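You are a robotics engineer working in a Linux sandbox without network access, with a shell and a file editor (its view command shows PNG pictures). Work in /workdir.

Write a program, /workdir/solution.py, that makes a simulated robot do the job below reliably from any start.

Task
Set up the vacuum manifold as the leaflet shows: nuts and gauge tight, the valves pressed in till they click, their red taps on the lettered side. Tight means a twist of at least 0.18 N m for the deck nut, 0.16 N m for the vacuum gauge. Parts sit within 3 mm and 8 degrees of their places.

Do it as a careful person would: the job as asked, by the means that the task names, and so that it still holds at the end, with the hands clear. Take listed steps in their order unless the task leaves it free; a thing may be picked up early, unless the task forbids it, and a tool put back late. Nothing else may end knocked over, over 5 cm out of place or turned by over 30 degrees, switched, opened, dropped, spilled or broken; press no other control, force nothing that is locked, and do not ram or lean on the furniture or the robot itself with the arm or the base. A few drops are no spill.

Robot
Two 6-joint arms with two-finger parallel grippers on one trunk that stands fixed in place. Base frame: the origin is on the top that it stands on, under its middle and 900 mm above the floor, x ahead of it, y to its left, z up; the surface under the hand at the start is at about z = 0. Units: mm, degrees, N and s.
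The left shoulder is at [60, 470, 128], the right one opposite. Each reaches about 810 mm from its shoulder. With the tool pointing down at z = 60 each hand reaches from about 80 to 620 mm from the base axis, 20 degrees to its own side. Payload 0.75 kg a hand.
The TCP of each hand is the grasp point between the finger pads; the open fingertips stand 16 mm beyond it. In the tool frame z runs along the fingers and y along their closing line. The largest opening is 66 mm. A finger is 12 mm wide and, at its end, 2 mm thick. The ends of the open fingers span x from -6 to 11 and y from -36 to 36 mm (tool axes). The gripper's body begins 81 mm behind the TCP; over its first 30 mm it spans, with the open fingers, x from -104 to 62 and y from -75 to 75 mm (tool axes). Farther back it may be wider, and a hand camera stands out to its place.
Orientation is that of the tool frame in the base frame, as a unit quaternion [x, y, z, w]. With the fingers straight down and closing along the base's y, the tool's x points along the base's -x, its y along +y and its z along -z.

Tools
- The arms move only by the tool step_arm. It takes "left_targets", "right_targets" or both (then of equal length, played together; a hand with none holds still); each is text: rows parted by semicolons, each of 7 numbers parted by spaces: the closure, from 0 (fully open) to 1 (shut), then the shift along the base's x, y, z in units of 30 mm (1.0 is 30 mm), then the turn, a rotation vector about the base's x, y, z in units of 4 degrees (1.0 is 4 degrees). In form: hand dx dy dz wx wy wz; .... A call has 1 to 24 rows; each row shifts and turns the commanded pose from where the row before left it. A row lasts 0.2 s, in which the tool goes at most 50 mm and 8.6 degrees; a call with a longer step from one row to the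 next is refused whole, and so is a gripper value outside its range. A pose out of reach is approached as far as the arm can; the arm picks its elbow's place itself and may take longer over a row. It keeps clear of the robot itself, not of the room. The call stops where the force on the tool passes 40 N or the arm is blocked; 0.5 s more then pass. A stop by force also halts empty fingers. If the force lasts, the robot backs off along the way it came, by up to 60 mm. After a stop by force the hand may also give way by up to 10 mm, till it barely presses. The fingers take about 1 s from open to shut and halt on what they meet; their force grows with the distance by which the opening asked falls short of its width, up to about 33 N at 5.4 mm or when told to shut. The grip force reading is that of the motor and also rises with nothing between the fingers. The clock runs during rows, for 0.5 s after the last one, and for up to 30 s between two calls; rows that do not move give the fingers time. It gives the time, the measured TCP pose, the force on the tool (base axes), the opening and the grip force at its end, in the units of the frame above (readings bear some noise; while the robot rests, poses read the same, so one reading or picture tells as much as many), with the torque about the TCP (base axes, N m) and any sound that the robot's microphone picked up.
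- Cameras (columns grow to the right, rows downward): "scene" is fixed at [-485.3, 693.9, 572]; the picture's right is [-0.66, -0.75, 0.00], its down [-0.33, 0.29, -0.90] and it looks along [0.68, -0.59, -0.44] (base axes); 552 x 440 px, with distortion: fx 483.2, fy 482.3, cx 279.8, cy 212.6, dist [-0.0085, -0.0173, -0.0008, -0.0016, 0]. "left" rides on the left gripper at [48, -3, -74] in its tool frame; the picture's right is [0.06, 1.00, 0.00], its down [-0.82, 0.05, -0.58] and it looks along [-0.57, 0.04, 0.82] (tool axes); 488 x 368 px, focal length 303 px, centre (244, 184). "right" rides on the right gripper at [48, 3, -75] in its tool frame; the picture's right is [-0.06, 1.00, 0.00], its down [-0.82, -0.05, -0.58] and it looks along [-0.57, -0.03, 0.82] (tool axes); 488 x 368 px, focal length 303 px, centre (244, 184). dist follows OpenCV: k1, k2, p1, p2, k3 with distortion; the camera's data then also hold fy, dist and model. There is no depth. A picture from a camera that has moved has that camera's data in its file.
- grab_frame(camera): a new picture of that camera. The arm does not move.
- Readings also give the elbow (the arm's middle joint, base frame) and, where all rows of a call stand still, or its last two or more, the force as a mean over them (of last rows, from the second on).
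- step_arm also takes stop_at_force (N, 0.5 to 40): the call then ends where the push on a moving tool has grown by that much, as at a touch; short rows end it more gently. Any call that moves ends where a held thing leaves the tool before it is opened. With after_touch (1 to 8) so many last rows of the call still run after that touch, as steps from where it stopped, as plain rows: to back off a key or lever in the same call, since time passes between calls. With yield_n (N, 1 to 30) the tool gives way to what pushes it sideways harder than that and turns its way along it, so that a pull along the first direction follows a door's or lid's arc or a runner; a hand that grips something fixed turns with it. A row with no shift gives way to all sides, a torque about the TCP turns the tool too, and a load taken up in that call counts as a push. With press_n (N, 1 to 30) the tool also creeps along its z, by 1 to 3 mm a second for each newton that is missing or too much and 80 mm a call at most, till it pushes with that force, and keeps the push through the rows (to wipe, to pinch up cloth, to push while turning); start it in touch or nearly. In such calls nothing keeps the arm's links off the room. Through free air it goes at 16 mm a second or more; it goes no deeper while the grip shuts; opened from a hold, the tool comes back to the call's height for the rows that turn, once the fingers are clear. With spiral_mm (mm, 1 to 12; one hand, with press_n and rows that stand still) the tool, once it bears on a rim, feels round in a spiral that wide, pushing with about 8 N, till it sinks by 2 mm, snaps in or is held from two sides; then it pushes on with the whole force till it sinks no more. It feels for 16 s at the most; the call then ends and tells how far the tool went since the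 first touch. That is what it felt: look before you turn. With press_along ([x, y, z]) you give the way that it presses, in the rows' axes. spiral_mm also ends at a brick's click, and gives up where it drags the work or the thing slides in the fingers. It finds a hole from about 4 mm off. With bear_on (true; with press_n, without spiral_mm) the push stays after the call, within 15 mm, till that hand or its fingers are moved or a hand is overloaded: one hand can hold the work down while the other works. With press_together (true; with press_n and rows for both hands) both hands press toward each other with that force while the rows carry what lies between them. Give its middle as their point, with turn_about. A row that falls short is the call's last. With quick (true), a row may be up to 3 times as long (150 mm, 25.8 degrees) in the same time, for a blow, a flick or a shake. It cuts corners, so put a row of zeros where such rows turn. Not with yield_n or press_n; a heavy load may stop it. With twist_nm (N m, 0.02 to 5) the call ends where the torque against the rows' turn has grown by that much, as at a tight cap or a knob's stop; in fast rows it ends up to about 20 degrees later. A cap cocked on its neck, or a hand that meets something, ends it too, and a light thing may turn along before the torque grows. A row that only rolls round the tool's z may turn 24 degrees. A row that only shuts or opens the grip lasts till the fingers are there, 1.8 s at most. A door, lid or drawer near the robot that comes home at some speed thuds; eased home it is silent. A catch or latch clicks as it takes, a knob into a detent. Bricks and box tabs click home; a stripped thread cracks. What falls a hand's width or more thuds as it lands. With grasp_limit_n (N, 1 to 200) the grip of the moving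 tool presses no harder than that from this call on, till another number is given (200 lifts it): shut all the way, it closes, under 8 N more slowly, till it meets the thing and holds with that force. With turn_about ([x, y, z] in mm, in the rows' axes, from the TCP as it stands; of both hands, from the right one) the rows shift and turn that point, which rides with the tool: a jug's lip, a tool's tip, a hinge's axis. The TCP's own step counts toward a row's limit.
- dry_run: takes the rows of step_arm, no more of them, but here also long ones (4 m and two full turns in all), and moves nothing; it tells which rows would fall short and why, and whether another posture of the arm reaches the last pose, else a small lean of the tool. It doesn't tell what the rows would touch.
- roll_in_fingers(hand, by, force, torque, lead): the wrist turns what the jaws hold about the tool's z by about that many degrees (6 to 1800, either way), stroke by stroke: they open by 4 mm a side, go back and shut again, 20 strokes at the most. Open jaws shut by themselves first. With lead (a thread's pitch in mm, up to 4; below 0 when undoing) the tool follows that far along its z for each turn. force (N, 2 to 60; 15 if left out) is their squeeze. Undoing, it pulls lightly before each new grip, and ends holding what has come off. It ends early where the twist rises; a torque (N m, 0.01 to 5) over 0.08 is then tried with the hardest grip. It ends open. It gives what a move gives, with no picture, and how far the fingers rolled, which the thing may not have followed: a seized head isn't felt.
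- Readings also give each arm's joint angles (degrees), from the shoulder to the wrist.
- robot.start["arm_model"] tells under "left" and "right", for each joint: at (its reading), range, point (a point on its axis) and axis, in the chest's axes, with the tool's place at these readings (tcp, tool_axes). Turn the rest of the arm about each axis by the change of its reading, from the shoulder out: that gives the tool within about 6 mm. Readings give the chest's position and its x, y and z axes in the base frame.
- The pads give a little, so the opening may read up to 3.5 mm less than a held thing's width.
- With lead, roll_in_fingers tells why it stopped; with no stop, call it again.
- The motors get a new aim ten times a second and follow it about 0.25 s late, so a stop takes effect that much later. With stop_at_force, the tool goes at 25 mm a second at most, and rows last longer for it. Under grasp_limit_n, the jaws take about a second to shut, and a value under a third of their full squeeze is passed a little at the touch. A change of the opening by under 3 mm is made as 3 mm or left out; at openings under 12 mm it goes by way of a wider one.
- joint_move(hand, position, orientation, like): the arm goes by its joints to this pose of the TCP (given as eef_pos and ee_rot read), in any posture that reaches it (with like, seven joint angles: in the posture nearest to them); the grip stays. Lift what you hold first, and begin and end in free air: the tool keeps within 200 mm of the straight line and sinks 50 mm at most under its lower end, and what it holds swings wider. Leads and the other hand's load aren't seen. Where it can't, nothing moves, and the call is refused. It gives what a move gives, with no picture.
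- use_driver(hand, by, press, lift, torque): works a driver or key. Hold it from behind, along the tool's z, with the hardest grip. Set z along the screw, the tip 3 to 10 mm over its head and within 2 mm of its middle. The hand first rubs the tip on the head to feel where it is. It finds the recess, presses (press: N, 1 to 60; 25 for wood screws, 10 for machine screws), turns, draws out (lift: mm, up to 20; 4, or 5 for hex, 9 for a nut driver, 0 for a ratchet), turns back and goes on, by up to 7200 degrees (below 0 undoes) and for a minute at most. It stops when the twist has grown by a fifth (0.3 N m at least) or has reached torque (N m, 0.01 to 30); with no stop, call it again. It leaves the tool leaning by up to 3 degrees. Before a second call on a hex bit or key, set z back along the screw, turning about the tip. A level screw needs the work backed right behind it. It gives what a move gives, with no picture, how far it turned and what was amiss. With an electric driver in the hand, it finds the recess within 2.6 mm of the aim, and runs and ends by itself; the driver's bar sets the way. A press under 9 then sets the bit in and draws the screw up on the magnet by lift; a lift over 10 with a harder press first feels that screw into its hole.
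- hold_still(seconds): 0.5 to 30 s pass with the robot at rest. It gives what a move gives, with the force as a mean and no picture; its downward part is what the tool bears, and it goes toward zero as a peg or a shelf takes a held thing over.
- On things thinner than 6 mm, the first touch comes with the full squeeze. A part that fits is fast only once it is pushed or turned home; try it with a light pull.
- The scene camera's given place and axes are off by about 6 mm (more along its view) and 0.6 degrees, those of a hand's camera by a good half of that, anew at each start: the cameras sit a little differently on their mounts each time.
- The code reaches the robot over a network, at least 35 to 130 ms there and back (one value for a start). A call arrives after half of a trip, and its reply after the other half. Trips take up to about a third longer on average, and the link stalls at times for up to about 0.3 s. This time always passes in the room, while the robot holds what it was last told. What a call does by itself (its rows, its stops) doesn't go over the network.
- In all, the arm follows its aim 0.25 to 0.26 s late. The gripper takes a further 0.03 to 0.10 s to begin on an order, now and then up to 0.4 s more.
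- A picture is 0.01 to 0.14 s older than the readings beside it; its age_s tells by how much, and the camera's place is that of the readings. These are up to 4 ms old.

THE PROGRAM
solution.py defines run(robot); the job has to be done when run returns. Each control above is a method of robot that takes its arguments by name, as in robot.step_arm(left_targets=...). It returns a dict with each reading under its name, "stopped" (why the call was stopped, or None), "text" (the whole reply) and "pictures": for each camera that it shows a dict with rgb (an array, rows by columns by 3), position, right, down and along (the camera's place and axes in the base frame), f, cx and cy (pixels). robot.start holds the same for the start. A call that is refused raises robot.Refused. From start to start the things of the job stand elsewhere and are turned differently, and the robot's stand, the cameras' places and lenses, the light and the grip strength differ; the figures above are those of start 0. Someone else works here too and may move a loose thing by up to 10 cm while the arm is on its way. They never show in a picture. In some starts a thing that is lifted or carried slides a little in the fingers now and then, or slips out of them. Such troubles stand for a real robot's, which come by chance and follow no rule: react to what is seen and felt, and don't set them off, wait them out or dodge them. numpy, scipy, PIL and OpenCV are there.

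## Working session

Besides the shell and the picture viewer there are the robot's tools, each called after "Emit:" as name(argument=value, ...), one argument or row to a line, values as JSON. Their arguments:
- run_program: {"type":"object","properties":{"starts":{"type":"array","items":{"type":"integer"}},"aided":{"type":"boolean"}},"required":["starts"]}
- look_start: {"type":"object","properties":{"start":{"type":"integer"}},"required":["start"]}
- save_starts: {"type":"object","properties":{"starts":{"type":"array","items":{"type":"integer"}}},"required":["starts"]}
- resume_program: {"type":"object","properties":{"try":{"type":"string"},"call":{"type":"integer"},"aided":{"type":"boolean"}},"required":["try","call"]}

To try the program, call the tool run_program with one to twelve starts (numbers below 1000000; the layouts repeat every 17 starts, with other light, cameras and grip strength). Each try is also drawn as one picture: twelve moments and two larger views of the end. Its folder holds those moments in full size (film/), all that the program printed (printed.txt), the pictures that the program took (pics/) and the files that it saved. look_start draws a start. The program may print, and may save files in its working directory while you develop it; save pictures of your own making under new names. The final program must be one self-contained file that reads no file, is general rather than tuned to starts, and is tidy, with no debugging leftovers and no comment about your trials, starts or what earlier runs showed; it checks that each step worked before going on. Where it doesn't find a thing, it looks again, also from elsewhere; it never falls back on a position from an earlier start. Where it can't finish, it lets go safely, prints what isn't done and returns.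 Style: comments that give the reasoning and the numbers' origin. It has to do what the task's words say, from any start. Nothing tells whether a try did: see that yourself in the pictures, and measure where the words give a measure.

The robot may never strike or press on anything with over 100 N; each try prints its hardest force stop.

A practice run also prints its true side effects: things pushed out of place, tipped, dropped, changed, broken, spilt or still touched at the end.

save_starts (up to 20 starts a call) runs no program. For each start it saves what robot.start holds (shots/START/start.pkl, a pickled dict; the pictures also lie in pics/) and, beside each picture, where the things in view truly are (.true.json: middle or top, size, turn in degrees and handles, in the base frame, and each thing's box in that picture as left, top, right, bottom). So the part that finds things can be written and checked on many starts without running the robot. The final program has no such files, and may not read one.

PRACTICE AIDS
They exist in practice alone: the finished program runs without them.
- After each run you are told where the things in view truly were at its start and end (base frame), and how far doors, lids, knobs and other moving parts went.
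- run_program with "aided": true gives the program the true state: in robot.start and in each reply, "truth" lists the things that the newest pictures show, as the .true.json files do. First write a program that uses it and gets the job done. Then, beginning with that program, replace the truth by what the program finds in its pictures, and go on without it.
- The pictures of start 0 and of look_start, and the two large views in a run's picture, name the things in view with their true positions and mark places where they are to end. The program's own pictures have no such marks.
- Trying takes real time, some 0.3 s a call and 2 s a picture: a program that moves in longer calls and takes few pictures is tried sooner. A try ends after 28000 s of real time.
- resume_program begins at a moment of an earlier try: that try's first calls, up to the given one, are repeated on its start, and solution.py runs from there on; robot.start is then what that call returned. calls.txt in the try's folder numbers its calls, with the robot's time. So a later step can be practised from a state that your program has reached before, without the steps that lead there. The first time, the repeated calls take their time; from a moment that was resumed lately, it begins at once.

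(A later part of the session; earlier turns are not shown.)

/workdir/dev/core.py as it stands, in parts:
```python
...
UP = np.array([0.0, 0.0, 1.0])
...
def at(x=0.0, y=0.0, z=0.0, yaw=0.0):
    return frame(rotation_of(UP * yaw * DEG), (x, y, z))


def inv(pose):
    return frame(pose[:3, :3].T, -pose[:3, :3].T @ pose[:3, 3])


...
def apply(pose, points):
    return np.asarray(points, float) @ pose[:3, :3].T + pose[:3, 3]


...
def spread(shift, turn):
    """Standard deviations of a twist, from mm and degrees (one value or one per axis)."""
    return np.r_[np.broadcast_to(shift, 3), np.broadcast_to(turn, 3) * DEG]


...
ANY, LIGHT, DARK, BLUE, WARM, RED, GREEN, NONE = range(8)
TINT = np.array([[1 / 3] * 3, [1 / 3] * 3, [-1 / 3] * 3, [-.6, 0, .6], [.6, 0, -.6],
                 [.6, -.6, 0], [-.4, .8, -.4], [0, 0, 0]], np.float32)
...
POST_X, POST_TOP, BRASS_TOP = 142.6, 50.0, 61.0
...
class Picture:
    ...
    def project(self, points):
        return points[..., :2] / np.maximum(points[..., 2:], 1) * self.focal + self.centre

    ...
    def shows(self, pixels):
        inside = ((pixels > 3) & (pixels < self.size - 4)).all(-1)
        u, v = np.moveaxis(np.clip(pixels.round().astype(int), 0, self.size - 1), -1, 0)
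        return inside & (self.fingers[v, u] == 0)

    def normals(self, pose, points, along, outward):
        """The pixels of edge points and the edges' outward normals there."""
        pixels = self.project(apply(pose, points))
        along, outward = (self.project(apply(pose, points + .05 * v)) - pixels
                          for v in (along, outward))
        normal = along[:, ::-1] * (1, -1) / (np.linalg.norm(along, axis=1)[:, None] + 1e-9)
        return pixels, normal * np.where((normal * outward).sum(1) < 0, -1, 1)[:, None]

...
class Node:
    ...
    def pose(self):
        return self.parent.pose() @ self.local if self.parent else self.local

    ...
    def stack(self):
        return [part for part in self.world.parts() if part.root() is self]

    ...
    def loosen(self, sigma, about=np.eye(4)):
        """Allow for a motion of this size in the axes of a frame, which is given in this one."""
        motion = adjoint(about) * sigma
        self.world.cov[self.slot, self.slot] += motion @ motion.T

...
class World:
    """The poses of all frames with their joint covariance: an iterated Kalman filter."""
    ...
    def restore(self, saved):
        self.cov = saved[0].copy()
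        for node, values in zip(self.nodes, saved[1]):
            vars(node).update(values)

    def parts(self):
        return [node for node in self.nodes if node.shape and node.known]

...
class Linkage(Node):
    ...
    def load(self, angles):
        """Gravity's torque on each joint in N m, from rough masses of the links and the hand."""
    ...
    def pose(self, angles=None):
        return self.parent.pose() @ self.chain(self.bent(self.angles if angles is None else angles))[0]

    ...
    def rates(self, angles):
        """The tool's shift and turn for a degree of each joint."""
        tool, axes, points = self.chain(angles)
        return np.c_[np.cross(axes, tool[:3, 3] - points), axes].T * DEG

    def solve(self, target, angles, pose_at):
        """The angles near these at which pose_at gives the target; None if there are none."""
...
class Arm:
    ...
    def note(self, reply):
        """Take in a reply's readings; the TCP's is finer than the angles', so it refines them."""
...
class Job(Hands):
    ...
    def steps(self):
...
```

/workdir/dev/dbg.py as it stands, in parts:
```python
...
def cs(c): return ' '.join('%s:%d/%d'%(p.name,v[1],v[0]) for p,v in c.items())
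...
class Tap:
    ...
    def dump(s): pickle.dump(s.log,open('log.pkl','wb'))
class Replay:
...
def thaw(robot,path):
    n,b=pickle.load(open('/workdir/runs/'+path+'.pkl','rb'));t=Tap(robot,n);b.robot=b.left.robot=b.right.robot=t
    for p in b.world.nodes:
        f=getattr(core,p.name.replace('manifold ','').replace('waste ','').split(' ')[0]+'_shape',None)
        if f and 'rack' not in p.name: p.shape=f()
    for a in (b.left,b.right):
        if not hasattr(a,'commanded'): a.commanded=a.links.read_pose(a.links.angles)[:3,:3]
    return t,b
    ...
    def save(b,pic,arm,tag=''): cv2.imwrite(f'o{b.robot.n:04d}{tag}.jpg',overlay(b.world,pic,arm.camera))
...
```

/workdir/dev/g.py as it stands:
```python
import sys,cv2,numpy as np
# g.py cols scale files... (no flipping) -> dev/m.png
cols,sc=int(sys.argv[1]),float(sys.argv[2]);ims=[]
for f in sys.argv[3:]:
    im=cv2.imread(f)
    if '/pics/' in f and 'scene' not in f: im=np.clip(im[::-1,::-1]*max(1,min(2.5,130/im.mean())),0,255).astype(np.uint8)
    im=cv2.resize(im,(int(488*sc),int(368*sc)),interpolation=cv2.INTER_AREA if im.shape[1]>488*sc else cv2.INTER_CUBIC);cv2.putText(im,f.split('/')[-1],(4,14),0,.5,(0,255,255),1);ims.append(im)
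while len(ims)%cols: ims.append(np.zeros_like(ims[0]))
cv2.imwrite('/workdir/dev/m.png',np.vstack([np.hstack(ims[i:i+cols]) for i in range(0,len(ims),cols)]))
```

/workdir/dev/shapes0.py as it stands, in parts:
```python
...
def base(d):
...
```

Emit:
resume_program(
  try="026_start0",
  call=55,
)

```text
start 0: the program ran to its end; ended at 1045 s after 569 calls; force stops 0; side effects: none; picture: runs/027_start0/film.png
truly, at the start (base frame, mm): manifold base middle [272.0, 159.0, 42.0], turned -104.0 degrees; waste trough middle [259.0, -90.0, 22.0], turned 28.0 degrees; manifold deck middle [290.0, 379.0, 6.0], turned -1.0 degrees; spin column middle [211.0, 528.0, 26.0], turned -97.0 degrees; column funnel middle [152.0, -205.0, 34.0], turned -92.0 degrees; spin column middle [255.0, 522.0, 26.0], turned -97.0 degrees; column funnel middle [197.0, -206.0, 34.0], turned -92.0 degrees; spin column middle [300.0, 517.0, 26.0], turned -97.0 degrees; column funnel middle [242.0, -207.0, 34.0], turned -92.0 degrees; spin column middle [345.0, 512.0, 26.0], turned -97.0 degrees; column funnel middle [287.0, -209.0, 34.0], turned -92.0 degrees; deck nut middle [96.0, -242.0, 8.0], turned -82.0 degrees; deck nut middle [226.0, -322.0, 8.0], turned -101.0 degrees; vacuum gauge middle [342.0, -308.0, 18.0], turned -58.0 degrees; luer valve middle [202.0, 483.0, 29.0], turned -97.0 degrees; luer valve middle [247.0, 478.0, 29.0], turned -97.0 degrees
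truly, at the end (base frame, mm): manifold base middle [258.0, 154.0, 42.0], turned -105.0 degrees; manifold deck middle [265.0, 182.0, 66.0], turned 75.0 degrees; spin column middle [211.0, 528.0, 26.0], turned -97.0 degrees; column funnel middle [152.0, -205.0, 34.0], turned -92.0 degrees; spin column middle [255.0, 522.0, 26.0], turned -97.0 degrees; column funnel middle [197.0, -206.0, 34.0], turned -92.0 degrees; spin column middle [300.0, 517.0, 26.0], turned -97.0 degrees; column funnel middle [242.0, -207.0, 34.0], turned -92.0 degrees; spin column middle [345.0, 512.0, 26.0], turned -97.0 degrees; column funnel middle [287.0, -209.0, 34.0], turned -92.0 degrees; deck nut middle [294.0, 284.0, 80.0], turned -163.0 degrees; deck nut middle [238.0, 81.0, 80.0], turned -46.0 degrees; vacuum gauge middle [221.0, 17.0, 68.0], turned -41.0 degrees; luer valve middle [202.0, 483.0, 29.0], turned -97.0 degrees; luer valve middle [247.0, 478.0, 29.0], turned -97.0 degrees; luer valve middle [292.0, 473.0, 29.0], turned -97.0 degrees
```

```bash
cd /workdir; wc -l runs/027_start0/log.txt; grep -v " look " runs/027_start0/log.txt | cut -c1-135 | awk '/twist_=0.12/ && !/row/ {n++; if(n%4) next} {print}' | head -150
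```

```text
231 runs/027_start0/log.txt
===== deck
66 t112 l approach miss [-0.07 -0.44 -0.33  0.12 -0.25 -0.  ]
67 t114 l stop_a=12 tips [294.2  379.82   1.61] F [ 1.  -0.5  4.1] Tz -0.04 j6 160 w 65.6  
68 t115 l PICKED deck w 57.6 heading 179 lean 0
70 t117 l hold deck:362/369 in tool [ 2.36 -0.04 18.07] tilt 0.9 w 57.6
72 t122 l hold deck:353/365 in tool [ 2.43 -0.06 18.01] tilt 0.9 w 57.6
75 t124 l hold deck:356/368 in tool [ 2.36 -0.03 18.15] tilt 0.8 w 57.6
80 t131 l approach miss [-0.71 -0.13  0.35 -0.1  -0.13 -0.09]
81 t135 l stop_a=6 tips [282.02 183.26  61.07] F [-1.3  0.8 -2.5] Tz -0.03 j6 52 w 57.6 row 13: F  
81 t135 l lower -> height 0.0 miss [-0.77 -0.98]
84 t138 l SEATED deck [ 1.19 -0.45 -0.08 -0.07 -0.02 -0.02] base (276.2 157.7 -0.1 yaw -103.9 tilt 0.1)
== state deck call 84
===== nut 1
95 t156 r approach miss [-0.67  0.1   0.31  0.11 -0.21 -0.08]
96 t157 r stop_a=12 tips [ 102.05 -239.94    0.92] F [-0.4  1.   8.6] Tz 0.06 j6 36 w 44.0  
97 t158 r PICKED nut 1 w 24.4 heading 47 lean 0
97 t158 r set down at (170.0 -30.0 0.0 yaw 0.0 tilt 0.0)
99 t160 r hold nut 1:77/88 in tool [ 2.87 -0.11 17.56] tilt 2.3 w 24.4
101 t165 r hold nut 1:82/88 in tool [ 2.84 -0.1  17.66] tilt 1.9 w 24.4
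102 t166 r stop_a=6 tips [171.64 -26.12   0.65] F [ 0.3 -0.7 -0.9] Tz 0.02 j6 33 w 24.4 row 3: F  
102 t166 r lower -> height 0.1 miss [-0.32  1.78]
105 t169 r find nut 1 (170.3 -28.4 0.0 yaw 50.2 tilt 0.0)
116 t189 l approach miss [-0.75 -0.35  1.04 -0.43 -0.26  0.09]
117 t191 l stop_a=12 tips [171.28 -24.62   2.79] F [ 0.2 -1.3  3.2] Tz 0.04 j6 -126 w 44.0  
118 t192 l PICKED nut 1 w 24.2 heading 49 lean 0
120 t194 l hold nut 1:69/87 in tool [ 1.01 -0.33 18.27] tilt 2.9 w 24.2
122 t198 l hold nut 1:70/89 in tool [ 0.66 -0.06 19.18] tilt 2.0 w 24.2
125 t200 l hold nut 1:56/88 in tool [ 0.79 -0.01 19.15] tilt 1.7 w 24.2
130 t207 l approach miss [ 0.16  0.17  0.14 -0.29  0.01  0.12]
131 t209 l stop_a=6 tips [311.94 290.07  79.09] F [-0.2 -1.1  1.1] Tz -0.02 j6 -21 w 24.2 row 6: F  
131 t209 l lower -> height -0.7 miss [ 0.72 -0.65]
139 t219 l approach miss [-0.05  0.47  0.64 -0.19 -0.37  0.04]
150 t245 l approach miss [-0.15  0.37  0.27 -0.32 -0.3   0.06]
161 t270 l approach miss [-0.42 -0.84 -0.54 -0.08 -0.1   0.05]
172 t295 l approach miss [-0.72 -0.43  0.78  0.01 -0.11  0.01]
175 t310 l twist_=0.12 tips [307.27 291.85  76.2 ] F [ 2.4 -2.3  5.5] Tz 0.02 j6 160 w 24.4  
189 t341 l approach miss [-0.05 -0.7   0.94 -0.51 -0.33 -0.2 ]
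200 t366 l approach miss [-0.33 -0.29 -0.06 -0.07 -0.13 -0.1 ]
203 t379 l twist_=0.12 tips [304.14 293.07  76.5 ] F [ 1.8 -0.3  1.9] Tz -0.15 j6 108 w 24.6 row 16: the torque grew by the amount aske
211 t389 l approach miss [-0.67  0.06 -0.45 -0.09 -0.08 -0.09]
213 t392 l twist_=0.25 tips [303.7  293.31  76.36] F [ 2.  -0.6  1.4] Tz -0.14 j6 -97 w 24.4 row 3: the torque grew by the amount asked
216 t394 l SEATED nut 1 [ 0.35 -0.11  1.06  0.08  0.95  0.  ] base (274.7 161.9 -0.1 yaw -102.5 tilt 0.1)
== state nut1 call 216
===== nut 2
227 t411 r approach miss [-0.18 -0.49  0.04  0.04 -0.2   0.25]
228 t413 r stop_a=12 tips [ 232.9  -320.53    3.32] F [1.8 1.2 5.5] Tz -0.06 j6 -13 w 44.4  
229 t414 r PICKED nut 2 w 24.6 heading 57 lean 0
229 t414 r set down at (170.0 -30.0 0.0 yaw 0.0 tilt 0.0)
231 t416 r hold nut 2:82/92 in tool [ 1.26 -0.03 20.03] tilt 1.8 w 24.6
233 t420 r hold nut 2:87/92 in tool [ 1.16 -0.05 20.05] tilt 2.2 w 24.6
234 t423 r stop_a=6 tips [172.68 -23.89   3.43] F [-0.6 -3.4 -0.2] Tz -0.03 j6 18 w 24.6 row 5: F  
234 t423 r lower -> height 0.4 miss [2.09 5.04]
237 t426 r find nut 2 (172.5 -25.7 0.0 yaw 33.1 tilt 0.0)
243 t438 l find nut 2 NO
247 t447 l find nut 2 (141.4 47.4 0.0 yaw 88.1 tilt 0.0)
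257 t460 l approach miss [-0.61  0.14  0.97 -0.04 -0.03 -0.07]
258 t462 l stop_a=12 tips [139.58  44.44   1.51] F [ 1.  -2.2  3.8] Tz 0.01 j6 -2 w 44.0  
259 t463 l PICKED nut 2 w 24.4 heading -78 lean 0
261 t465 l hold nut 2:85/87 in tool [ 0.95  0.16 17.67] tilt 2.2 w 24.4
263 t469 l hold nut 2:71/88 in tool [ 0.73  0.06 18.09] tilt 2.3 w 24.4
266 t471 l hold nut 2:63/88 in tool [ 0.8   0.04 18.05] tilt 2.2 w 24.4
271 t478 l approach miss [-0.31  0.47  0.17 -0.23  0.03  0.29]
272 t480 l stop_a=6 tips [259.16  88.23  77.49] F [-0.6  0.5 -0.5] Tz -0.02 j6 -48 w 24.4 row 6: F  
272 t480 l lower -> height -1.2 miss [ 0.27 -0.03]
280 t488 l approach miss [0.02 0.33 0.45 0.17 0.18 0.14]
291 t514 l approach miss [ 0.31 -0.92  1.05 -0.51 -0.36  0.03]
294 t526 l twist_=0.12 tips [250.18  90.78  75.05] F [-0.8 -0.4  0. ] Tz 0.06 j6 160 w 25.2  
302 t536 l approach miss [-0.84  0.28  1.57 -0.03 -0.06  0.05]
313 t562 l approach miss [-0.59 -0.51  4.16 -0.63 -0.47 -0.16]
330 t603 l approach miss [ 1.13 -0.29  2.22 -0.57 -0.31  0.2 ]
333 t615 l twist_=0.12 tips [247.25  91.83  77.96] F [-1.9  1.5 -0.5] Tz 0.04 j6 160 w 25.0  
341 t626 l approach miss [-1.22  0.05  1.89 -0.29 -0.17 -0.03]
344 t640 l twist_=0.12 tips [247.75  92.28  78.44] F [ 0.6 -1.4  0.2] Tz -0.18 j6 106 w 24.4 row 15: the torque grew by the amount aske
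352 t649 l approach miss [-0.69 -0.44  0.59 -0.05  0.07  0.23]
354 t653 l twist_=0.25 tips [246.95  91.67  77.56] F [ 0.   1.2 -0.1] Tz -0.17 j6 -88 w 24.4 row 7: the torque grew by the amount asked
357 t656 l SEATED nut 2 [ 0.31 -0.2   1.38  0.73  0.61 -0.03] base (267.6 164.9 -0.3 yaw -105.3 tilt 0.1)
== state nut2 call 357
===== gauge
363 t666 r find gauge NO
366 t670 r find gauge (345.3 -309.1 -0.0 yaw 16.1 tilt 0.0)
371 t677 r find gauge NO
374 t682 r find gauge (345.4 -309.3 -0.0 yaw -74.0 tilt 0.0)
379 t688 r find gauge NO
382 t692 r find gauge (345.1 -309.5 0.0 yaw -161.6 tilt 0.0)
387 t699 r find gauge NO
390 t703 r find gauge (345.3 -309.4 -0.0 yaw -171.6 tilt 0.0)
395 t710 r find gauge NO
398 t715 r find gauge (345.5 -309.4 -0.0 yaw 142.1 tilt 0.0)
408 t728 r approach miss [-0.78 -2.1  -1.59 -0.14  0.31 -0.14]
409 t729 r stop_a=12 tips [ 347.59 -307.94   15.05] F [1.7 0.3 3.6] Tz -0.06 j6 -32 w 61.6  
410 t731 r PICKED gauge w 42.2 heading 66 lean 0
412 t732 r hold gauge:72/130 in tool [ 1.49  0.3  30.58] tilt 0.6 w 42.2
414 t737 r hold gauge:84/131 in tool [ 2.9   0.11 30.02] tilt 2.5 w 42.2
417 t739 r hold gauge:99/128 in tool [ 2.95  0.2  29.63] tilt 2.5 w 42.2
422 t746 r approach miss [-1.39 -0.24  3.38  0.14 -0.05  0.06]
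427 t752 r approach miss [-2.31  0.24  3.47  0.09 -0.06  0.09]
432 t758 r approach miss [-0.03  1.07  3.45  0.78 -0.27  0.28]
437 t763 r approach miss [-1.8   1.23  3.17  0.08 -0.04  0.26]
438 t764 r stop_a=6 tips [227.4   30.64  77.94] F [0.1 3.2 0.9] Tz 0.03 j6 -2 w 42.2 row 5: F  
439 t766 r stop_a=6 tips [227.53  30.95  77.96] F [ 0.9 -1.   0.3] Tz -0.03 j6 -2 w 42.2 row 3: F  
439 t766 r lower -> height 10.0 miss [-1.54  1.75]
442 t768 r hold gauge:101/129 in tool [ 3.42  0.4  29.49] tilt 3.7 w 42.2
447 t774 r approach miss [-1.05 -0.92  2.1  -0.1   0.26  0.08]
452 t780 r approach miss [ 0.41  1.21  4.88  0.76 -0.22  0.03]
457 t786 r approach miss [-1.2  -0.29  2.4  -0.04  0.17  0.06]
462 t792 r approach miss [-0.34  1.33  3.17  0.6  -0.13 -0.  ]
463 t793 r stop_a=6 tips [229.05  28.85  77.41] F [-2.5 -6.5 -2.8] Tz 0.04 j6 -1 w 42.2 row 3: F  
464 t795 r stop_a=6 tips [229.02  27.12  78.83] F [ -3.9 -13.   -3.5] Tz 0.02 j6 -1 w 42.2 row 4: F  
464 t795 r lower -> height 11.0 miss [-0.58 -2.46]
467 t798 r hold gauge:103/130 in tool [ 3.75  0.59 29.37] tilt 4.8 w 42.2
472 t804 r approach miss [ 0.05  0.92  3.37  0.64 -0.39  0.13]
477 t810 r approach miss [-2.47 -0.13  3.54  0.29  0.04  0.16]
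482 t816 r approach miss [-1.4   1.1   3.15  0.36 -0.1   0.15]
487 t821 r approach miss [-1.    1.13  2.84  0.26 -0.1   0.32]
488 t823 r stop_a=6 tips [228.46  32.46  76.73] F [1.4 2.6 0.8] Tz 0.04 j6 -1 w 42.0 row 4: F  
489 t824 r stop_a=6 tips [228.35  32.23  76.72] F [-0.2 -4.  -1.7] Tz 0.02 j6 -1 w 42.0 row 3: F  
489 t824 r lower -> height 8.9 miss [-0.9   1.63]
492 t826 r hold gauge:78/132 in tool [ 3.67  0.42 30.1 ] tilt 5.0 w 42.0
497 t833 r approach miss [ 0.22  0.79  4.38  0.52 -0.17 -0.08]
502 t839 r approach miss [ 0.29  0.37  0.39  0.52 -0.1  -0.03]
503 t840 r stop_a=6 tips [228.94  29.31  72.36] F [-2.5 -6.7 -3.7] Tz 0.01 j6 -0 w 42.0 row 3: F  
504 t842 r stop_a=6 tips [228.64  29.18  72.33] F [-2.4 -6.  -4.8] Tz -0.02 j6 -0 w 42.0 row 5: F  
504 t842 r lower -> height 3.7 miss [-0.58 -0.41]
507 t845 r hold gauge:85/131 in tool [ 2.97  0.39 30.52] tilt 4.1 w 42.0
512 t852 r approach miss [-1.13 -1.48  1.44  0.19 -0.03 -0.07]
517 t858 r approach miss [-0.72 -0.95 -2.41 -0.34  0.12 -0.  ]
522 t863 r approach miss [ 0.18  0.18  0.93  0.1  -0.01  0.04]
523 t864 r stop_a=6 tips [229.18  29.92  73.65] F [-1.3 -3.4 -2.3] Tz -0.02 j6 -1 w 42.0 row 3: F  
524 t866 r stop_a=6 tips [228.98  29.83  72.85] F [-1.7 -1.9 -1.2] Tz 0.01 j6 -1 w 42.0 row 3: F  
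524 t866 r lower -> height 4.0 miss [-0.12 -0.  ]
527 t868 r hold gauge:85/132 in tool [ 2.38  0.26 30.64] tilt 3.0 w 42.0
532 t876 r approach miss [-0.14  0.71  0.36  0.34 -0.18  0.01]
533 t878 r stop_a=6 tips [228.82  29.39  71.46] F [-3.1 -6.4 -1.9] Tz -0.02 j6 -1 w 42.0 row 5: F  
534 t880 r stop_a=6 tips [229.19  29.37  71.36] F [2.  3.9 4.3] Tz -0.04 j6 -1 w 42.2 row 5: F  
534 t880 r lower -> height 2.5 miss [0.44 0.78]
537 t882 r hold gauge:80/132 in tool [ 1.93  0.2  30.71] tilt 2.0 w 42.2
542 t890 r approach miss [-0.04  0.53  0.47  0.25 -0.07 -0.08]
543 t891 r stop_a=6 tips [229.4   29.84  71.43] F [ -3.  -10.2  -4.6] Tz 0.01 j6 -1 w 42.2 row 5: F  
543 t891 r lower -> height 2.5 miss [0.63 1.25]
546 t894 r hold gauge:84/133 in tool [ 2.21  0.23 30.75] tilt 2.6 w 42.2
551 t900 r approach miss [-0.52 -0.26  1.1  -0.02  0.07  0.29]
552 t902 r stop_a=6 tips [229.38  29.07  70.87] F [ 0. -2.  2.] Tz 0.02 j6 -1 w 42.0 row 7: F  
552 t902 r lower -> height 1.9 miss [0.45 0.45]
560 t911 r approach miss [0.26 1.34 0.92 0.03 0.1  0.13]
571 t934 r approach miss [ 0.75 -0.56 -0.15 -0.14  0.03  0.03]
582 t957 r approach miss [-0.41 -0.87 -2.27 -0.16  0.03  0.05]
588 t975 r find manifold base NO
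592 t986 r find manifold base (263.5 158.6 -0.1 yaw -105.1 tilt 0.1)
597 t995 r approach miss [-0.28  1.04  1.62  0.4  -0.22 -0.09]
600 t1004 r twist_=0.12 tips [225.44  15.81  65.22] F [-1.3 -4.7  7.4] Tz 0.07 j6 175 w 42.4  right hand out of reach, approached as fa
```

```bash
cd /workdir; tail -32 runs/027_start0/log.txt | cut -c1-210; grep -n "look" runs/027_start0/log.txt | sed -n '28,36p' | cut -c1-150; cd runs/027_start0; python ../../dev/g.py 3 1.0 o0363.jpg o0366f.jpg o0403.jpg o0412h.jpg o0415.jpg o0417h.jpg o0555.jpg o0588.jpg $(ls o*.jpg | tail -1) 2>&1 | tail -1 || ls
```

```text
537 t882 r hold gauge:80/132 in tool [ 1.93  0.2  30.71] tilt 2.0 w 42.2
542 t890 r approach miss [-0.04  0.53  0.47  0.25 -0.07 -0.08]
543 t891 r stop_a=6 tips [229.4   29.84  71.43] F [ -3.  -10.2  -4.6] Tz 0.01 j6 -1 w 42.2 row 5: F  
543 t891 r lower -> height 2.5 miss [0.63 1.25]
546 t894 r hold gauge:84/133 in tool [ 2.21  0.23 30.75] tilt 2.6 w 42.2
551 t900 r approach miss [-0.52 -0.26  1.1  -0.02  0.07  0.29]
552 t902 r stop_a=6 tips [229.38  29.07  70.87] F [ 0. -2.  2.] Tz 0.02 j6 -1 w 42.0 row 7: F  
552 t902 r lower -> height 1.9 miss [0.45 0.45]
555 t905 r look base:85/96 deck:6/19 gauge:115/199 frack:70/71 f1:3/10 f2:12/12
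560 t911 r approach miss [0.26 1.34 0.92 0.03 0.1  0.13]
563 t924 r twist_=0.12 tips [229.48  23.92  65.7 ] F [-1.8 -6.9 -4.2] Tz 0.09 j6 160 w 42.4  
566 t928 r look base:89/109 deck:13/34 gauge:114/197 frack:68/68 f1:3/10 f2:11/11
571 t934 r approach miss [ 0.75 -0.56 -0.15 -0.14  0.03  0.03]
574 t948 r twist_=0.12 tips [229.1   21.91  64.36] F [ -3.1 -11.1  -3.7] Tz 0.06 j6 160 w 42.4  
577 t952 r look base:82/105 deck:13/27 gauge:109/195 frack:68/70 f1:4/9 f2:10/10
582 t957 r approach miss [-0.41 -0.87 -2.27 -0.16  0.03  0.05]
585 t971 r twist_=0.12 tips [227.33  18.95  63.98] F [ -3.5 -12.6  -9.5] Tz 0.1 j6 160 w 42.4  
588 t975 r look frack:64/65 f1:6/12 f2:15/16
588 t975 r find manifold base NO
592 t986 r look base:289/300 deck:320/322 gauge:68/172 n1:14/15 n2:66/83
592 t986 r find manifold base (263.5 158.6 -0.1 yaw -105.1 tilt 0.1)
597 t995 r approach miss [-0.28  1.04  1.62  0.4  -0.22 -0.09]
600 t1004 r twist_=0.12 tips [225.44  15.81  65.22] F [-1.3 -4.7  7.4] Tz 0.07 j6 175 w 42.4  right hand out of reach, approached as far as the arm can: row 2 (row 2: joint 6 at its end (1 is at the shoulder); 
603 t1009 r look base:72/101 deck:0/16 gauge:94/192 frack:67/68 f1:4/20 f2:21/21
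608 t1014 r approach miss [ 0.86 -0.3  -0.59  0.03 -0.02 -0.01]
611 t1028 r twist_=0.12 tips [225.18  15.54  67.61] F [ 0.2 -1.1 -1.1] Tz -0.23 j6 145 w 42.6 row 21: the torque grew by the amount asked 
614 t1032 r look base:64/121 deck:43/62 gauge:111/197 n2:8/54
619 t1038 r approach miss [-0.06 -1.67 -2.07 -0.12  0.07 -0.02]
621 t1042 r twist_=0.25 tips [224.79  15.73  62.98] F [3.1 7.6 2.7] Tz -0.1 j6 -95 w 42.4 row 4: the torque grew by the amount asked 
624 t1045 r look base:111/145 deck:108/109 gauge:137/190 n2:69/124
624 t1045 r SEATED gauge [ 0.26  0.42  1.7  -0.87 -2.    0.05] base (261.4 153.4 -0.1 yaw -105.2 tilt 0.1)
== state gauge call 624
93:264 t469 l look base:294/382 deck:333/338 n2:72/88
98:275 t483 l look base:142/152 deck:321/324 n2:92/136
101:286 t506 l look base:140/152 deck:329/330 n2:82/124
104:297 t531 l look base:122/136 deck:305/306 n2:75/144
107:308 t555 l look base:128/141 deck:294/296 n2:96/143
110:319 t579 l look base:126/140 deck:300/301 n2:88/141
112:325 t596 l look base:125/138 deck:291/293 n2:87/141
115:336 t620 l look base:122/139 deck:302/304 n2:93/140
118:347 t643 l look base:150/174 deck:171/177 n2:79/138
```

View /workdir/dev/m.png

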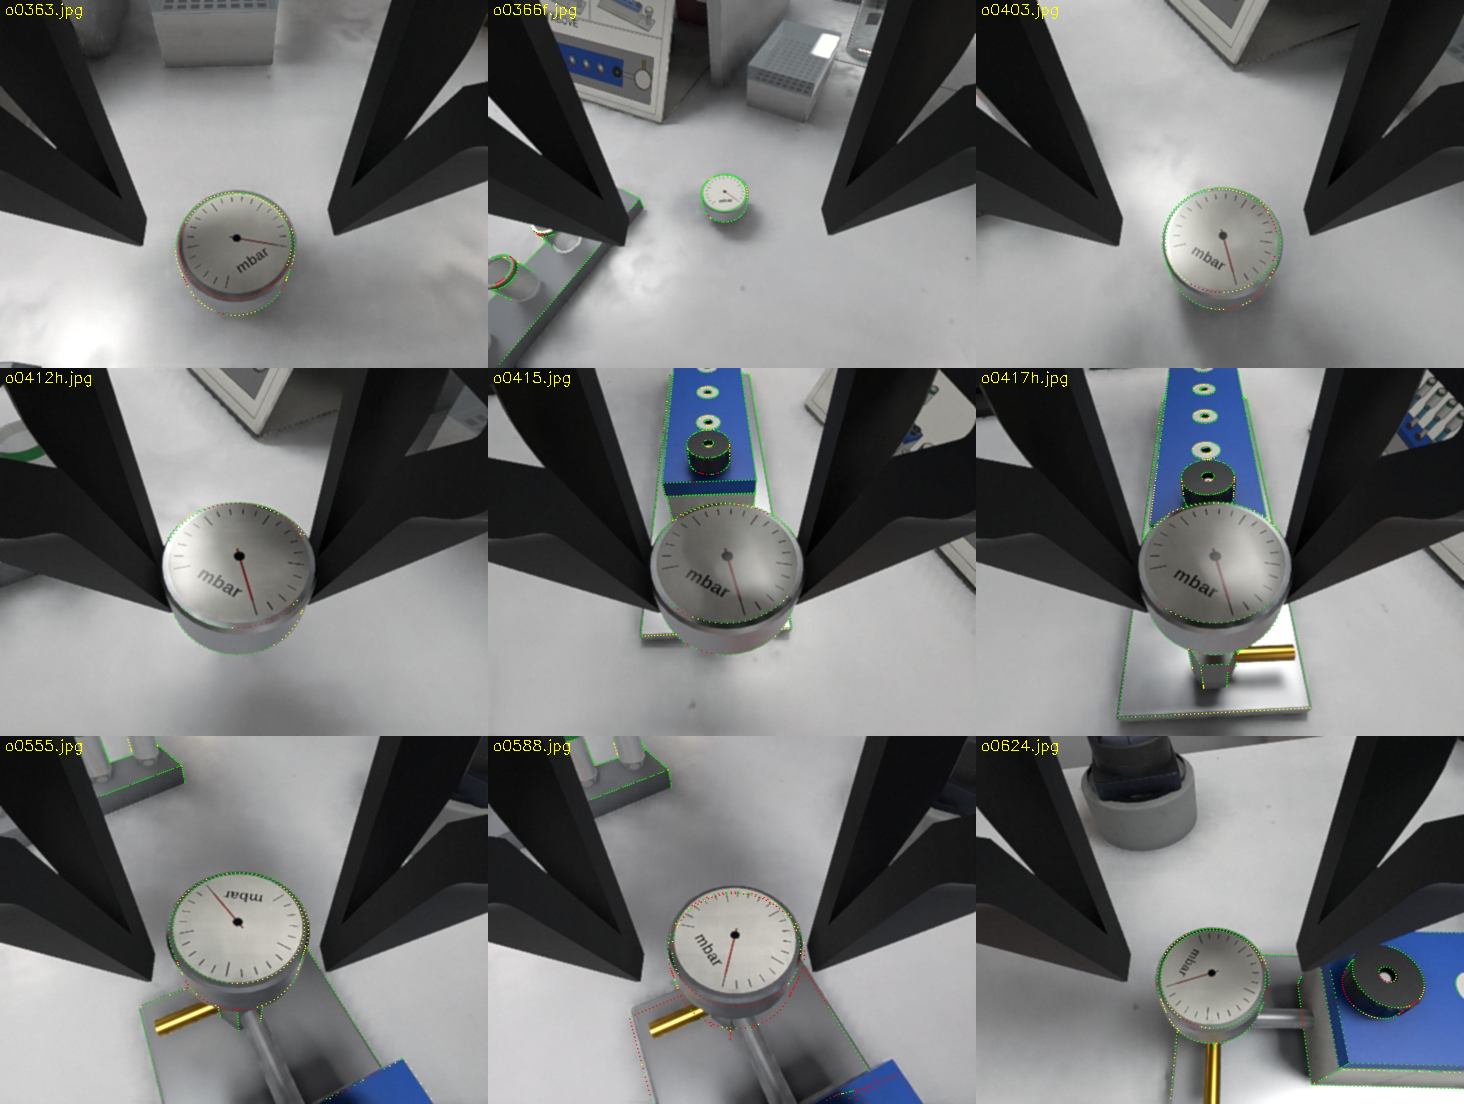

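```bash
cd /workdir; cat > /tmp/w/r.py <<'E'
import sys; sys.path.insert(0,'/workdir/dev')
from dbg import *
t,b=thaw(type('R',(),dict(start={},Refused=None))(),'027_start0/nut2')
L=pickle.load(open('/workdir/runs/027_start0/log.pkl','rb'));n0=55
def show(side,a,z):
    arm=getattr(b,side);arm.note(L[a-1-n0][2] if side+'_eef_pos' in L[a-1-n0][2] else L[a-2-n0][2]);cum=np.zeros(6)
    for k in range(a,z):
        nm,kw,r=L[k-n0]
        if nm!='step_arm': continue
        rows=np.array([[float(v) for v in x.split()] for x in kw[side+'_targets'].split(';')])[:,1:]*spread(30,4)
        q0=arm.links.angles;dq=np.linalg.solve(arm.links.rates(q0),rows.sum(0));arm.note(r);m=arm.links.angles-q0;cum+=dq-m
        print(k,len(rows),'cmd',dq,'got',m,'cum',cum,'F',np.array(r[side+'_wrist_force']))
show('right',418,440);print();show('left',267,273)
E
python /tmp/w/r.py; python - <<'E'
import pickle,cv2,numpy as np
L=pickle.load(open('/workdir/runs/027_start0/log.pkl','rb'))
def z(k,x,y,w): 
    im=L[k-55][2]['pictures']['right']['rgb'][::-1,::-1,::-1];im=np.clip(im*(140/im[y:y+w,x:x+w].mean()),0,255).astype(np.uint8)
    return cv2.resize(im[y:y+w,x:x+w],(520,520),interpolation=cv2.INTER_CUBIC)
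cv2.imwrite('/workdir/dev/m.png',np.hstack([z(363,166,180,140),z(412,150,122,176),z(555,155,125,170)]))
E
```

```text
418 3 cmd [ 0.71  0.33 -0.8  -0.21  0.47  0.25] got [ 0.74  0.53 -1.33 -0.22  0.85  0.2 ] cum [-0.03 -0.21  0.53  0.01 -0.39  0.05] F [-2.6 -7.5 -1.7]
419 4 cmd [-0.24  0.05  1.58  0.01 -1.66 -0.19] got [-0.04  0.03  0.91 -0.02 -1.5   0.  ] cum [-0.23 -0.19  1.19  0.04 -0.54 -0.14] F [0.4 6.5 2. ]
420 4 cmd [-0.3   0.    1.59  0.02 -1.35 -0.27] got [-0.31 -0.03  1.91  0.04 -1.78 -0.2 ] cum [-0.22 -0.16  0.87  0.02 -0.11 -0.2 ] F [1.4 6.4 3.7]
421 2 cmd [-0.15  0.17  0.4   0.   -0.38 -0.17] got [-0.08 -0.02  0.58 -0.03 -0.3  -0.1 ] cum [-0.28  0.03  0.69  0.06 -0.19 -0.27] F [1.9 8.5 7.8]
422 2 cmd [-0.12  0.31  0.06  0.02 -0.31 -0.14] got [-0.01  0.01 -0.01  0.03 -0.01 -0.1 ] cum [-0.4   0.34  0.77  0.05 -0.49 -0.3 ] F [-0.3  1.7  7.7]
423 3 cmd [ 0.41 -0.29 -2.71 -0.01  3.16  0.45] got [ 0.04  0.22 -3.02 -0.02  2.68  0.  ] cum [-0.03 -0.16  1.07  0.06 -0.01  0.15] F [ -4.7 -11.9  -3.4]
424 3 cmd [ 0.06 -0.17  1.41  0.01 -1.1   0.11] got [ 0.02  0.11  0.96  0.01 -0.65 -0.  ] cum [ 0.02 -0.44  1.52  0.06 -0.46  0.26] F [2.3 5.1 2.6]
425 2 cmd [-0.04 -0.03  0.96  0.01 -1.    0.02] got [ 0.04 -0.03  0.82 -0.02 -0.76  0.1 ] cum [-0.06 -0.44  1.66  0.09 -0.69  0.18] F [1.  5.7 2.3]
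426 2 cmd [-0.14  0.09  0.67  0.02 -0.85 -0.11] got [ 0.03 -0.01  0.72  0.01 -0.77  0.  ] cum [-0.24 -0.33  1.61  0.1  -0.78  0.07] F [2.3 9.1 8.1]
427 2 cmd [-0.21  0.15  0.36  0.02 -0.57 -0.16] got [-0.   -0.2   0.35 -0.   -0.36 -0.  ] cum [-0.45  0.02  1.62  0.12 -0.99 -0.1 ] F [ 1.5  9.3 12.3]
428 3 cmd [ 0.29 -0.37 -2.55  0.02  3.02  0.35] got [ 0.15 -0.07 -1.17  0.22  2.21  0.3 ] cum [-0.3  -0.28  0.24 -0.07 -0.18 -0.05] F [-2.2 -6.9 -2.9]
429 2 cmd [-0.13  0.28 -0.37 -0.1  -0.34 -0.17] got [-0.02  0.07 -1.05 -0.11  0.07  0.  ] cum [-0.41 -0.07  0.91 -0.06 -0.59 -0.22] F [-1.6 -5.7 -0.4]
430 4 cmd [-0.2   0.09  1.31 -0.04 -1.38 -0.24] got [-0.31 -0.01  0.99 -0.01 -1.4  -0.2 ] cum [-0.29  0.03  1.23 -0.09 -0.57 -0.26] F [1.4 5.6 3.2]
431 3 cmd [-0.03  0.1   1.08 -0.04 -0.95 -0.13] got [-0.01  0.02  0.71 -0.1  -0.8  -0.5 ] cum [-0.31  0.12  1.6  -0.02 -0.71  0.11] F [0.8 2.5 2.8]
432 3 cmd [-0.05  0.14  0.77  0.02 -0.64  0.09] got [-0.01 -0.32  1.11  0.03 -1.08 -0.  ] cum [-0.35  0.59  1.26 -0.04 -0.28  0.2 ] F [ 2.4  9.5 15. ]
433 3 cmd [ 0.51 -0.07 -3.11 -0.02  4.01  0.76] got [ 0.22  1.29 -3.07 -0.03  4.05  0.8 ] cum [-0.07 -0.77  1.21 -0.04 -0.32  0.16] F [-1.8 -8.1 -2.9]
434 1 cmd [-0.   -0.36  0.35  0.01 -0.71 -0.16] got [-0.01 -0.   -0.07 -0.   -0.17 -0.  ] cum [-0.06 -1.13  1.64 -0.02 -0.86 -0.  ] F [-0.1  3.6  0.7]
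435 1 cmd [-0.09 -0.32  0.99  0.01 -1.27 -0.25] got [-0.02 -0.05  0.98  0.03 -1.56 -0.4 ] cum [-0.12 -1.41  1.65 -0.04 -0.57  0.15] F [ 4.1 12.5  5.8]
436 1 cmd [-0.15 -0.34  0.87  0.   -0.82 -0.12] got [ 0.01 -0.25  0.43  0.   -0.44 -0.1 ] cum [-0.27 -1.5   2.09 -0.04 -0.96  0.13] F [ 3.5 14.2  4.9]
437 2 cmd [-0.19 -0.16  0.86  0.   -0.87 -0.11] got [-0.01 -0.39  0.69 -0.   -0.71 -0.1 ] cum [-0.46 -1.27  2.26 -0.04 -1.11  0.12] F [ 2.4 13.3  6.8]
438 8 cmd [-0.23  0.6   2.55  0.   -3.06  0.05] got [-0.04 -0.73  1.25  0.08 -1.34  0.1 ] cum [-0.65  0.06  3.56 -0.12 -2.83  0.07] F [0.1 3.2 0.9]
439 8 cmd [-0.    0.69  2.45 -0.   -3.14  0.02] got [ 0.03 -0.04  0.07 -0.09 -0.16  0.  ] cum [-0.68  0.79  5.95 -0.03 -5.81  0.1 ] F [ 0.9 -1.   0.3]

267 3 cmd [-0.57  0.31 -0.1  -0.27  0.6  -0.52] got [-0.4   0.32 -0.15 -0.4   1.03 -0.4 ] cum [-0.17 -0.01  0.06  0.13 -0.43 -0.12] F [-3.2  6.5 -2.8]
268 4 cmd [ 0.15  0.43  0.96  0.07 -1.59  0.14] got [ 0.01  0.    0.1   0.   -1.4   0.  ] cum [-0.03  0.42  0.91  0.2  -0.62  0.02] F [ 0.8 -1.3  3.9]
269 5 cmd [ 0.26  0.36  1.65  0.08 -1.56  0.23] got [ 0.17  0.33  1.61 -0.01 -1.61  0.2 ] cum [ 0.06  0.45  0.96  0.29 -0.57  0.05] F [ 0.5 -1.1  3. ]
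270 3 cmd [ 0.21  0.35  0.62  0.08 -0.69  0.17] got [ 0.19  0.13  0.87 -0.01 -1.09  0.3 ] cum [ 0.09  0.67  0.7   0.38 -0.17 -0.08] F [ 1.7 -1.9  4.1]
271 2 cmd [ 0.13  0.34  0.16  0.09 -0.17  0.03] got [ 0.05  0.3   0.23  0.32 -0.08  0.1 ] cum [ 0.16  0.7   0.63  0.14 -0.26 -0.16] F [0.7 0.9 2.6]
272 7 cmd [ 0.06  1.21  1.49 -0.12 -2.5  -0.27] got [ 0.03  0.67  0.75 -0.13 -1.4  -0.2 ] cum [ 0.19  1.24  1.38  0.16 -1.36 -0.23] F [-0.6  0.5 -0.5]
```

View /workdir/dev/m.png

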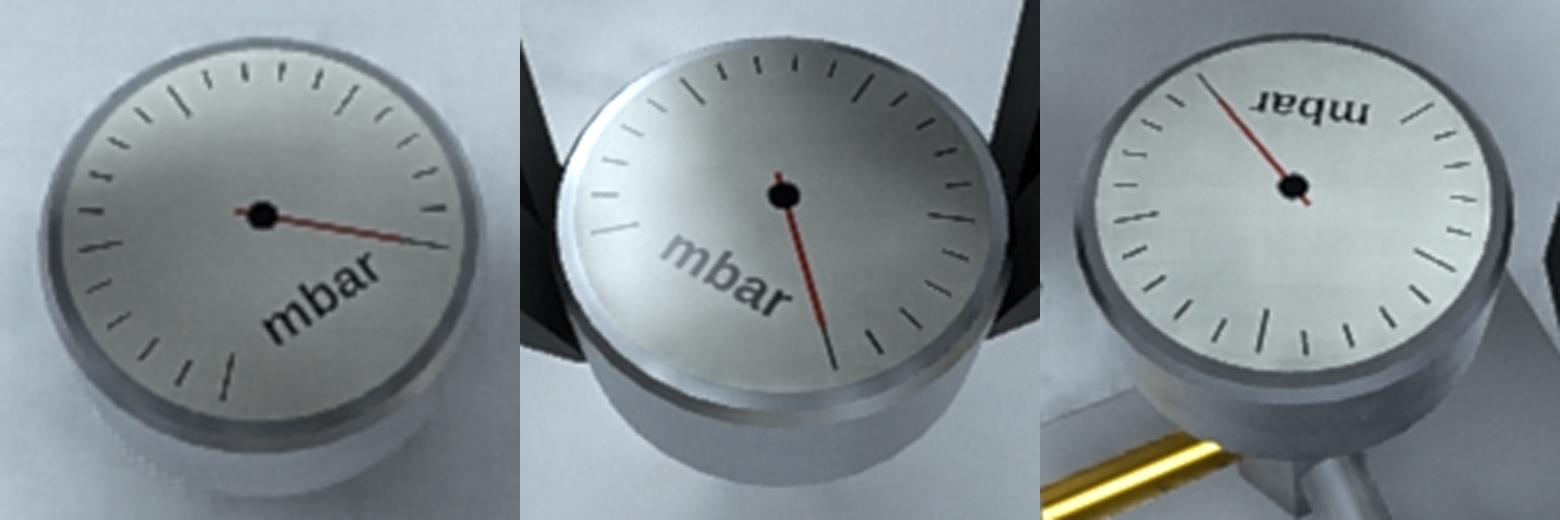

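```bash
cd /workdir; cat > dev/ring.py <<'E'
from dbg import *
def ringmap(pic,pose,rs,zs,arc,kind=ANY):
    """pose: part in camera; arc: degrees about the direction towards the eye"""
    eye=inv(pose)[:3,3];a0=np.arctan2(eye[1],eye[0]);a=a0+np.radians(np.concatenate([np.linspace(*x,40) for x in arc]))
    out=np.c_[np.cos(a),np.sin(a),0*a];M=np.zeros((len(zs),len(rs)))
    for i,z in enumerate(zs):
        for j,r in enumerate(rs):
            P=r*out+UP*z;uv,n=pic.normals(pose,P,np.cross(UP,out),out);ok=pic.shows(uv)
            if ok.sum()<10: continue
            f=lambda d:cv2.remap(pic.rgb,(uv+d*n).astype(np.float32)[None],None,cv2.INTER_CUBIC)[0]
            g=f(-.5)-f(.5);g=np.linalg.norm(g,axis=1) if kind==ANY else np.maximum(g@TINT[kind],0)
            M[i,j]=np.mean(np.sqrt(g[ok]))
    return M
def peaks(M,rs,zs,n=4):
    from scipy.ndimage import maximum_filter
    I=np.argwhere((M==maximum_filter(M,(9,5)))&(M>0));I=sorted(I,key=lambda k:-M[tuple(k)])[:n]
    return ' '.join('(r%.1f z%.1f: %.1f)'%(rs[j],zs[i],M[i,j]) for i,j in I)
def shots(run,state,n0,first,calls,skip=()):
    """replay a resumed run, and yield job, arm, picture at these calls; skip: parts kept out of the fit"""
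    rp=Replay(f'/workdir/runs/{run}/log.pkl');t,b=thaw(rp,state);res=[];up=World.update
    def u(w,pic,cam,*a):
        if t.n in calls:
            s=w.save();ps_=[p for p in w.parts() if p.name.split()[0] in skip]
            sg=World.sightings
            World.sightings=lambda w,pic,cam,parts:sg(w,pic,cam,[p for p in parts if p not in ps_])
            b.base.loosen(spread(2,.5));c=up(w,pic,cam,b.base);World.sightings=sg
            res.append((t.n,pic,inv(cam.pose())@b.base.pose(),cs(c)));w.restore(s)
        return up(w,pic,cam,*a)
    World.update=u;steps=b.steps();k=[n for n,_ in steps].index(first)
    try:
        for n,s in steps[k:]:
            s()
            if t.n>=max(calls): break
    except Exception as e: print('end',repr(e)[:100])
    World.update=up
    return res
E
cat > /tmp/w/r.py <<'E'
import sys; sys.path.insert(0,'/workdir/dev')
from ring import *
res=shots('027_start0','026_start0/trough',55,'deck',{216,357,415,592,614,624},('nut','gauge'))
pickle.dump(res,open('res.pkl','wb'))
A=np.arange
for n,pic,B,c in res:
    print(n,c)
    for nm,x,z in(('nut1',-135,72),('nut2',75,72)):
        T=B@at(x,0,z)
        if not pic.shows(pic.project(apply(T,(0,0,15)))) or (nm=='nut2' and n<300): continue
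        rs,zs=A(11.5,14,.1),A(11,18,.2);print('  ',nm,'top',peaks(ringmap(pic,T,rs,zs,[(-180,180)]),rs,zs,2),end=' ')
        rs=A(2,5,.1);print('hole',peaks(ringmap(pic,T,rs,zs,[(-180,180)]),rs,zs,2))
    if n>590:
        T=B@at(POST_X,0,50)
        rs,zs=A(18.5,23.5,.1),A(30,38,.2);print('   gauge top',peaks(ringmap(pic,T,rs,zs,[(-180,180)]),rs,zs))
        rs,zs=A(.8,2.5,.1),A(32,38,.2);print('   hub',peaks(ringmap(pic,T,rs,zs,[(-180,180)],DARK),rs,zs,2))
        rs,zs=A(19,23,.1),A(12,22,.2);print('   low',peaks(ringmap(pic,T,rs,zs,[(-70,70)]),rs,zs))
E
cd /tmp/w; python r.py
```

```text
216 valve rack:77/77 valve 4:74/79 column 4:52/57 manifold base:79/79 deck:107/107
   nut1 top (r13.0 z14.4: 6.9) hole (r2.1 z11.8: 11.9) (r3.2 z15.0: 7.8)
357 manifold base:288/318 deck:226/234
   nut2 top (r13.1 z14.8: 5.0) hole (r2.1 z12.0: 12.4) (r3.2 z15.0: 7.9)
415 manifold base:183/203 deck:229/233
   nut2 top (r13.1 z15.2: 5.5) hole (r2.0 z13.2: 7.8) (r2.7 z15.6: 6.7)
592 manifold base:287/302 deck:327/329
   nut2 top (r13.2 z14.8: 5.3) hole (r2.0 z12.6: 11.5) (r2.0 z16.6: 7.8)
   gauge top (r21.2 z37.4: 9.9) (r22.6 z34.8: 6.8) (r23.3 z30.0: 4.8) (r19.6 z37.2: 4.1)
   hub (r1.6 z37.6: 4.7)
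   low (r22.2 z20.6: 6.5) (r19.0 z21.8: 3.6)
614 manifold base:93/127 deck:59/61
   nut2 top (r11.5 z13.4: 2.2) (r13.5 z12.4: 1.5) hole (r2.0 z14.6: 6.6) (r3.6 z16.6: 6.3)
   gauge top (r20.3 z37.8: 6.0) (r21.5 z36.8: 5.4) (r23.0 z35.0: 4.7) (r22.5 z35.6: 4.6)
   hub (r1.2 z37.6: 4.1) (r0.8 z32.2: 0.8)
   low (r22.7 z21.8: 3.8) (r21.3 z16.4: 3.2) (r20.5 z12.2: 3.0) (r21.8 z13.0: 2.5)
624 manifold base:124/149 deck:105/108
   nut2 top (r13.1 z14.8: 5.2) (r13.7 z13.8: 4.4) hole (r2.0 z12.4: 9.9) (r3.3 z14.8: 6.3)
   gauge top (r20.0 z36.6: 6.5) (r21.5 z34.2: 5.7) (r20.7 z33.0: 4.4) (r23.2 z37.8: 1.6)
   hub (r1.5 z34.8: 5.8)
   low (r21.9 z16.0: 5.1) (r19.4 z21.6: 2.9) (r19.2 z16.2: 2.5) (r19.4 z17.2: 2.4)
```

```bash
cd /tmp/w; cat > r.py <<'E'
import sys; sys.path.insert(0,'/workdir/dev')
from ring import *
from scipy.signal import find_peaks
res=shots('027_start0','026_start0/trough',55,'deck',{555,566,577,592,603,624},('gauge',))
for n,pic,B,c in res:
    # place the gauge on the post's axis at the height where the hub shows, then centre it on the hub
    zs=np.arange(84,95,.1);uv=pic.project(apply(B,np.c_[0*zs+POST_X,0*zs,zs]));g=cv2.GaussianBlur(pic.rgb.max(2),(0,0),1.5)
    z=zs[cv2.remap(g,uv.astype(np.float32)[None],None,cv2.INTER_CUBIC)[0].argmin()]
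    T=B@at(POST_X,0,z);X=np.stack(np.meshgrid(np.arange(-2.6,2.6,.05),np.arange(-2.6,2.6,.05),[0.]),-1).reshape(-1,3)
    v=cv2.remap(pic.rgb.max(2),pic.project(apply(T,X)).astype(np.float32)[None],None,cv2.INTER_CUBIC)[0];w=np.maximum(np.median(v)*.6-v,0);T=T@at(*(w@X/w.sum())[:2])
    eye=inv(T)[:3,3];a0=np.arctan2(eye[1],eye[0]);print(n,'hub z %.1f'%(z-50),'view %.0f'%np.degrees(np.arctan2(np.hypot(*eye[:2]),eye[2])),'d %.0f'%np.linalg.norm(eye),'tan %.3f h %.1f'%(np.hypot(*eye[:2])/eye[2],eye[2]))
    rs=np.arange(18.5,36,.05)
    for nm,a in(('near',0),('left',90),('far',180),('right',270)):
        p=0
        for d in np.arange(-10,11,2):
            A=a0+np.radians(a+d);p=p+cv2.remap(pic.rgb,pic.project(apply(T,np.c_[rs*np.cos(A),rs*np.sin(A),0*rs])).astype(np.float32)[None],None,cv2.INTER_CUBIC)[0]/11
        gr=np.convolve(np.linalg.norm(p[6:]-p[:-6],axis=1),np.ones(5)/5,'same');k=find_peaks(gr,height=3,prominence=1.5)[0];k=[i for i in k if rs[i+3]<(36 if a==0 else 23.5)]
        print('    ',nm,' '.join('%.2f(%d)'%(rs[i+3],gr[i]) for i in k))
E
python r.py
```

```text
555 hub z 39.9 view 34 d 92 tan 0.671 h 76.8
     near 19.60(63) 21.15(27) 22.60(30) 27.50(13) 29.10(3) 31.95(7)
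     left 19.65(80) 21.70(49)
     far 19.65(44) 20.80(29)
     right 19.60(54) 20.85(8) 21.80(8)
566 hub z 39.3 view 32 d 94 tan 0.622 h 80.0
     near 19.55(67) 21.05(14) 22.45(24) 26.80(20) 30.30(5)
     left 18.80(6) 19.55(80) 20.90(10) 21.60(55)
     far 19.65(56) 20.80(30)
     right 19.50(61) 20.80(14) 21.70(10)
577 hub z 38.0 view 32 d 90 tan 0.626 h 76.3
     near 19.45(70) 21.00(26) 22.35(26) 26.60(17) 27.80(3) 29.75(7)
     left 19.50(88) 20.80(22) 21.50(71) 22.75(26)
     far 19.45(55) 20.60(30)
     right 19.45(60) 20.70(8) 21.55(19)
592 hub z 37.5 view nan d nan tan nan h nan
     near 
     left 
     far 
     right 
603 hub z 36.0 view 41 d 85 tan 0.882 h 63.4
     near 19.75(80) 21.30(47) 22.90(36) 29.25(19) 30.00(16) 31.60(4) 35.50(3)
     left 19.70(76) 21.00(16) 21.65(80) 22.70(25)
     far 19.70(36) 20.80(33)
     right 19.65(57) 21.05(21)
624 hub z 35.6 view 25 d 119 tan 0.462 h 107.8
     near 19.50(42) 21.10(17) 22.30(4) 25.85(5)
     left 19.50(27) 20.55(5) 21.70(9)
     far 19.55(22) 20.90(59)
     right 19.60(46) 21.70(23)/tmp/w/r.py:10: RuntimeWarning: invalid value encountered in divide
  v=cv2.remap(pic.rgb.max(2),pic.project(apply(T,X)).astype(np.float32)[None],None,cv2.INTER_CUBIC)[0];w=np.maximum(np.median(v)*.6-v,0);T=T@at(*(w@X/w.sum())[:2])
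```

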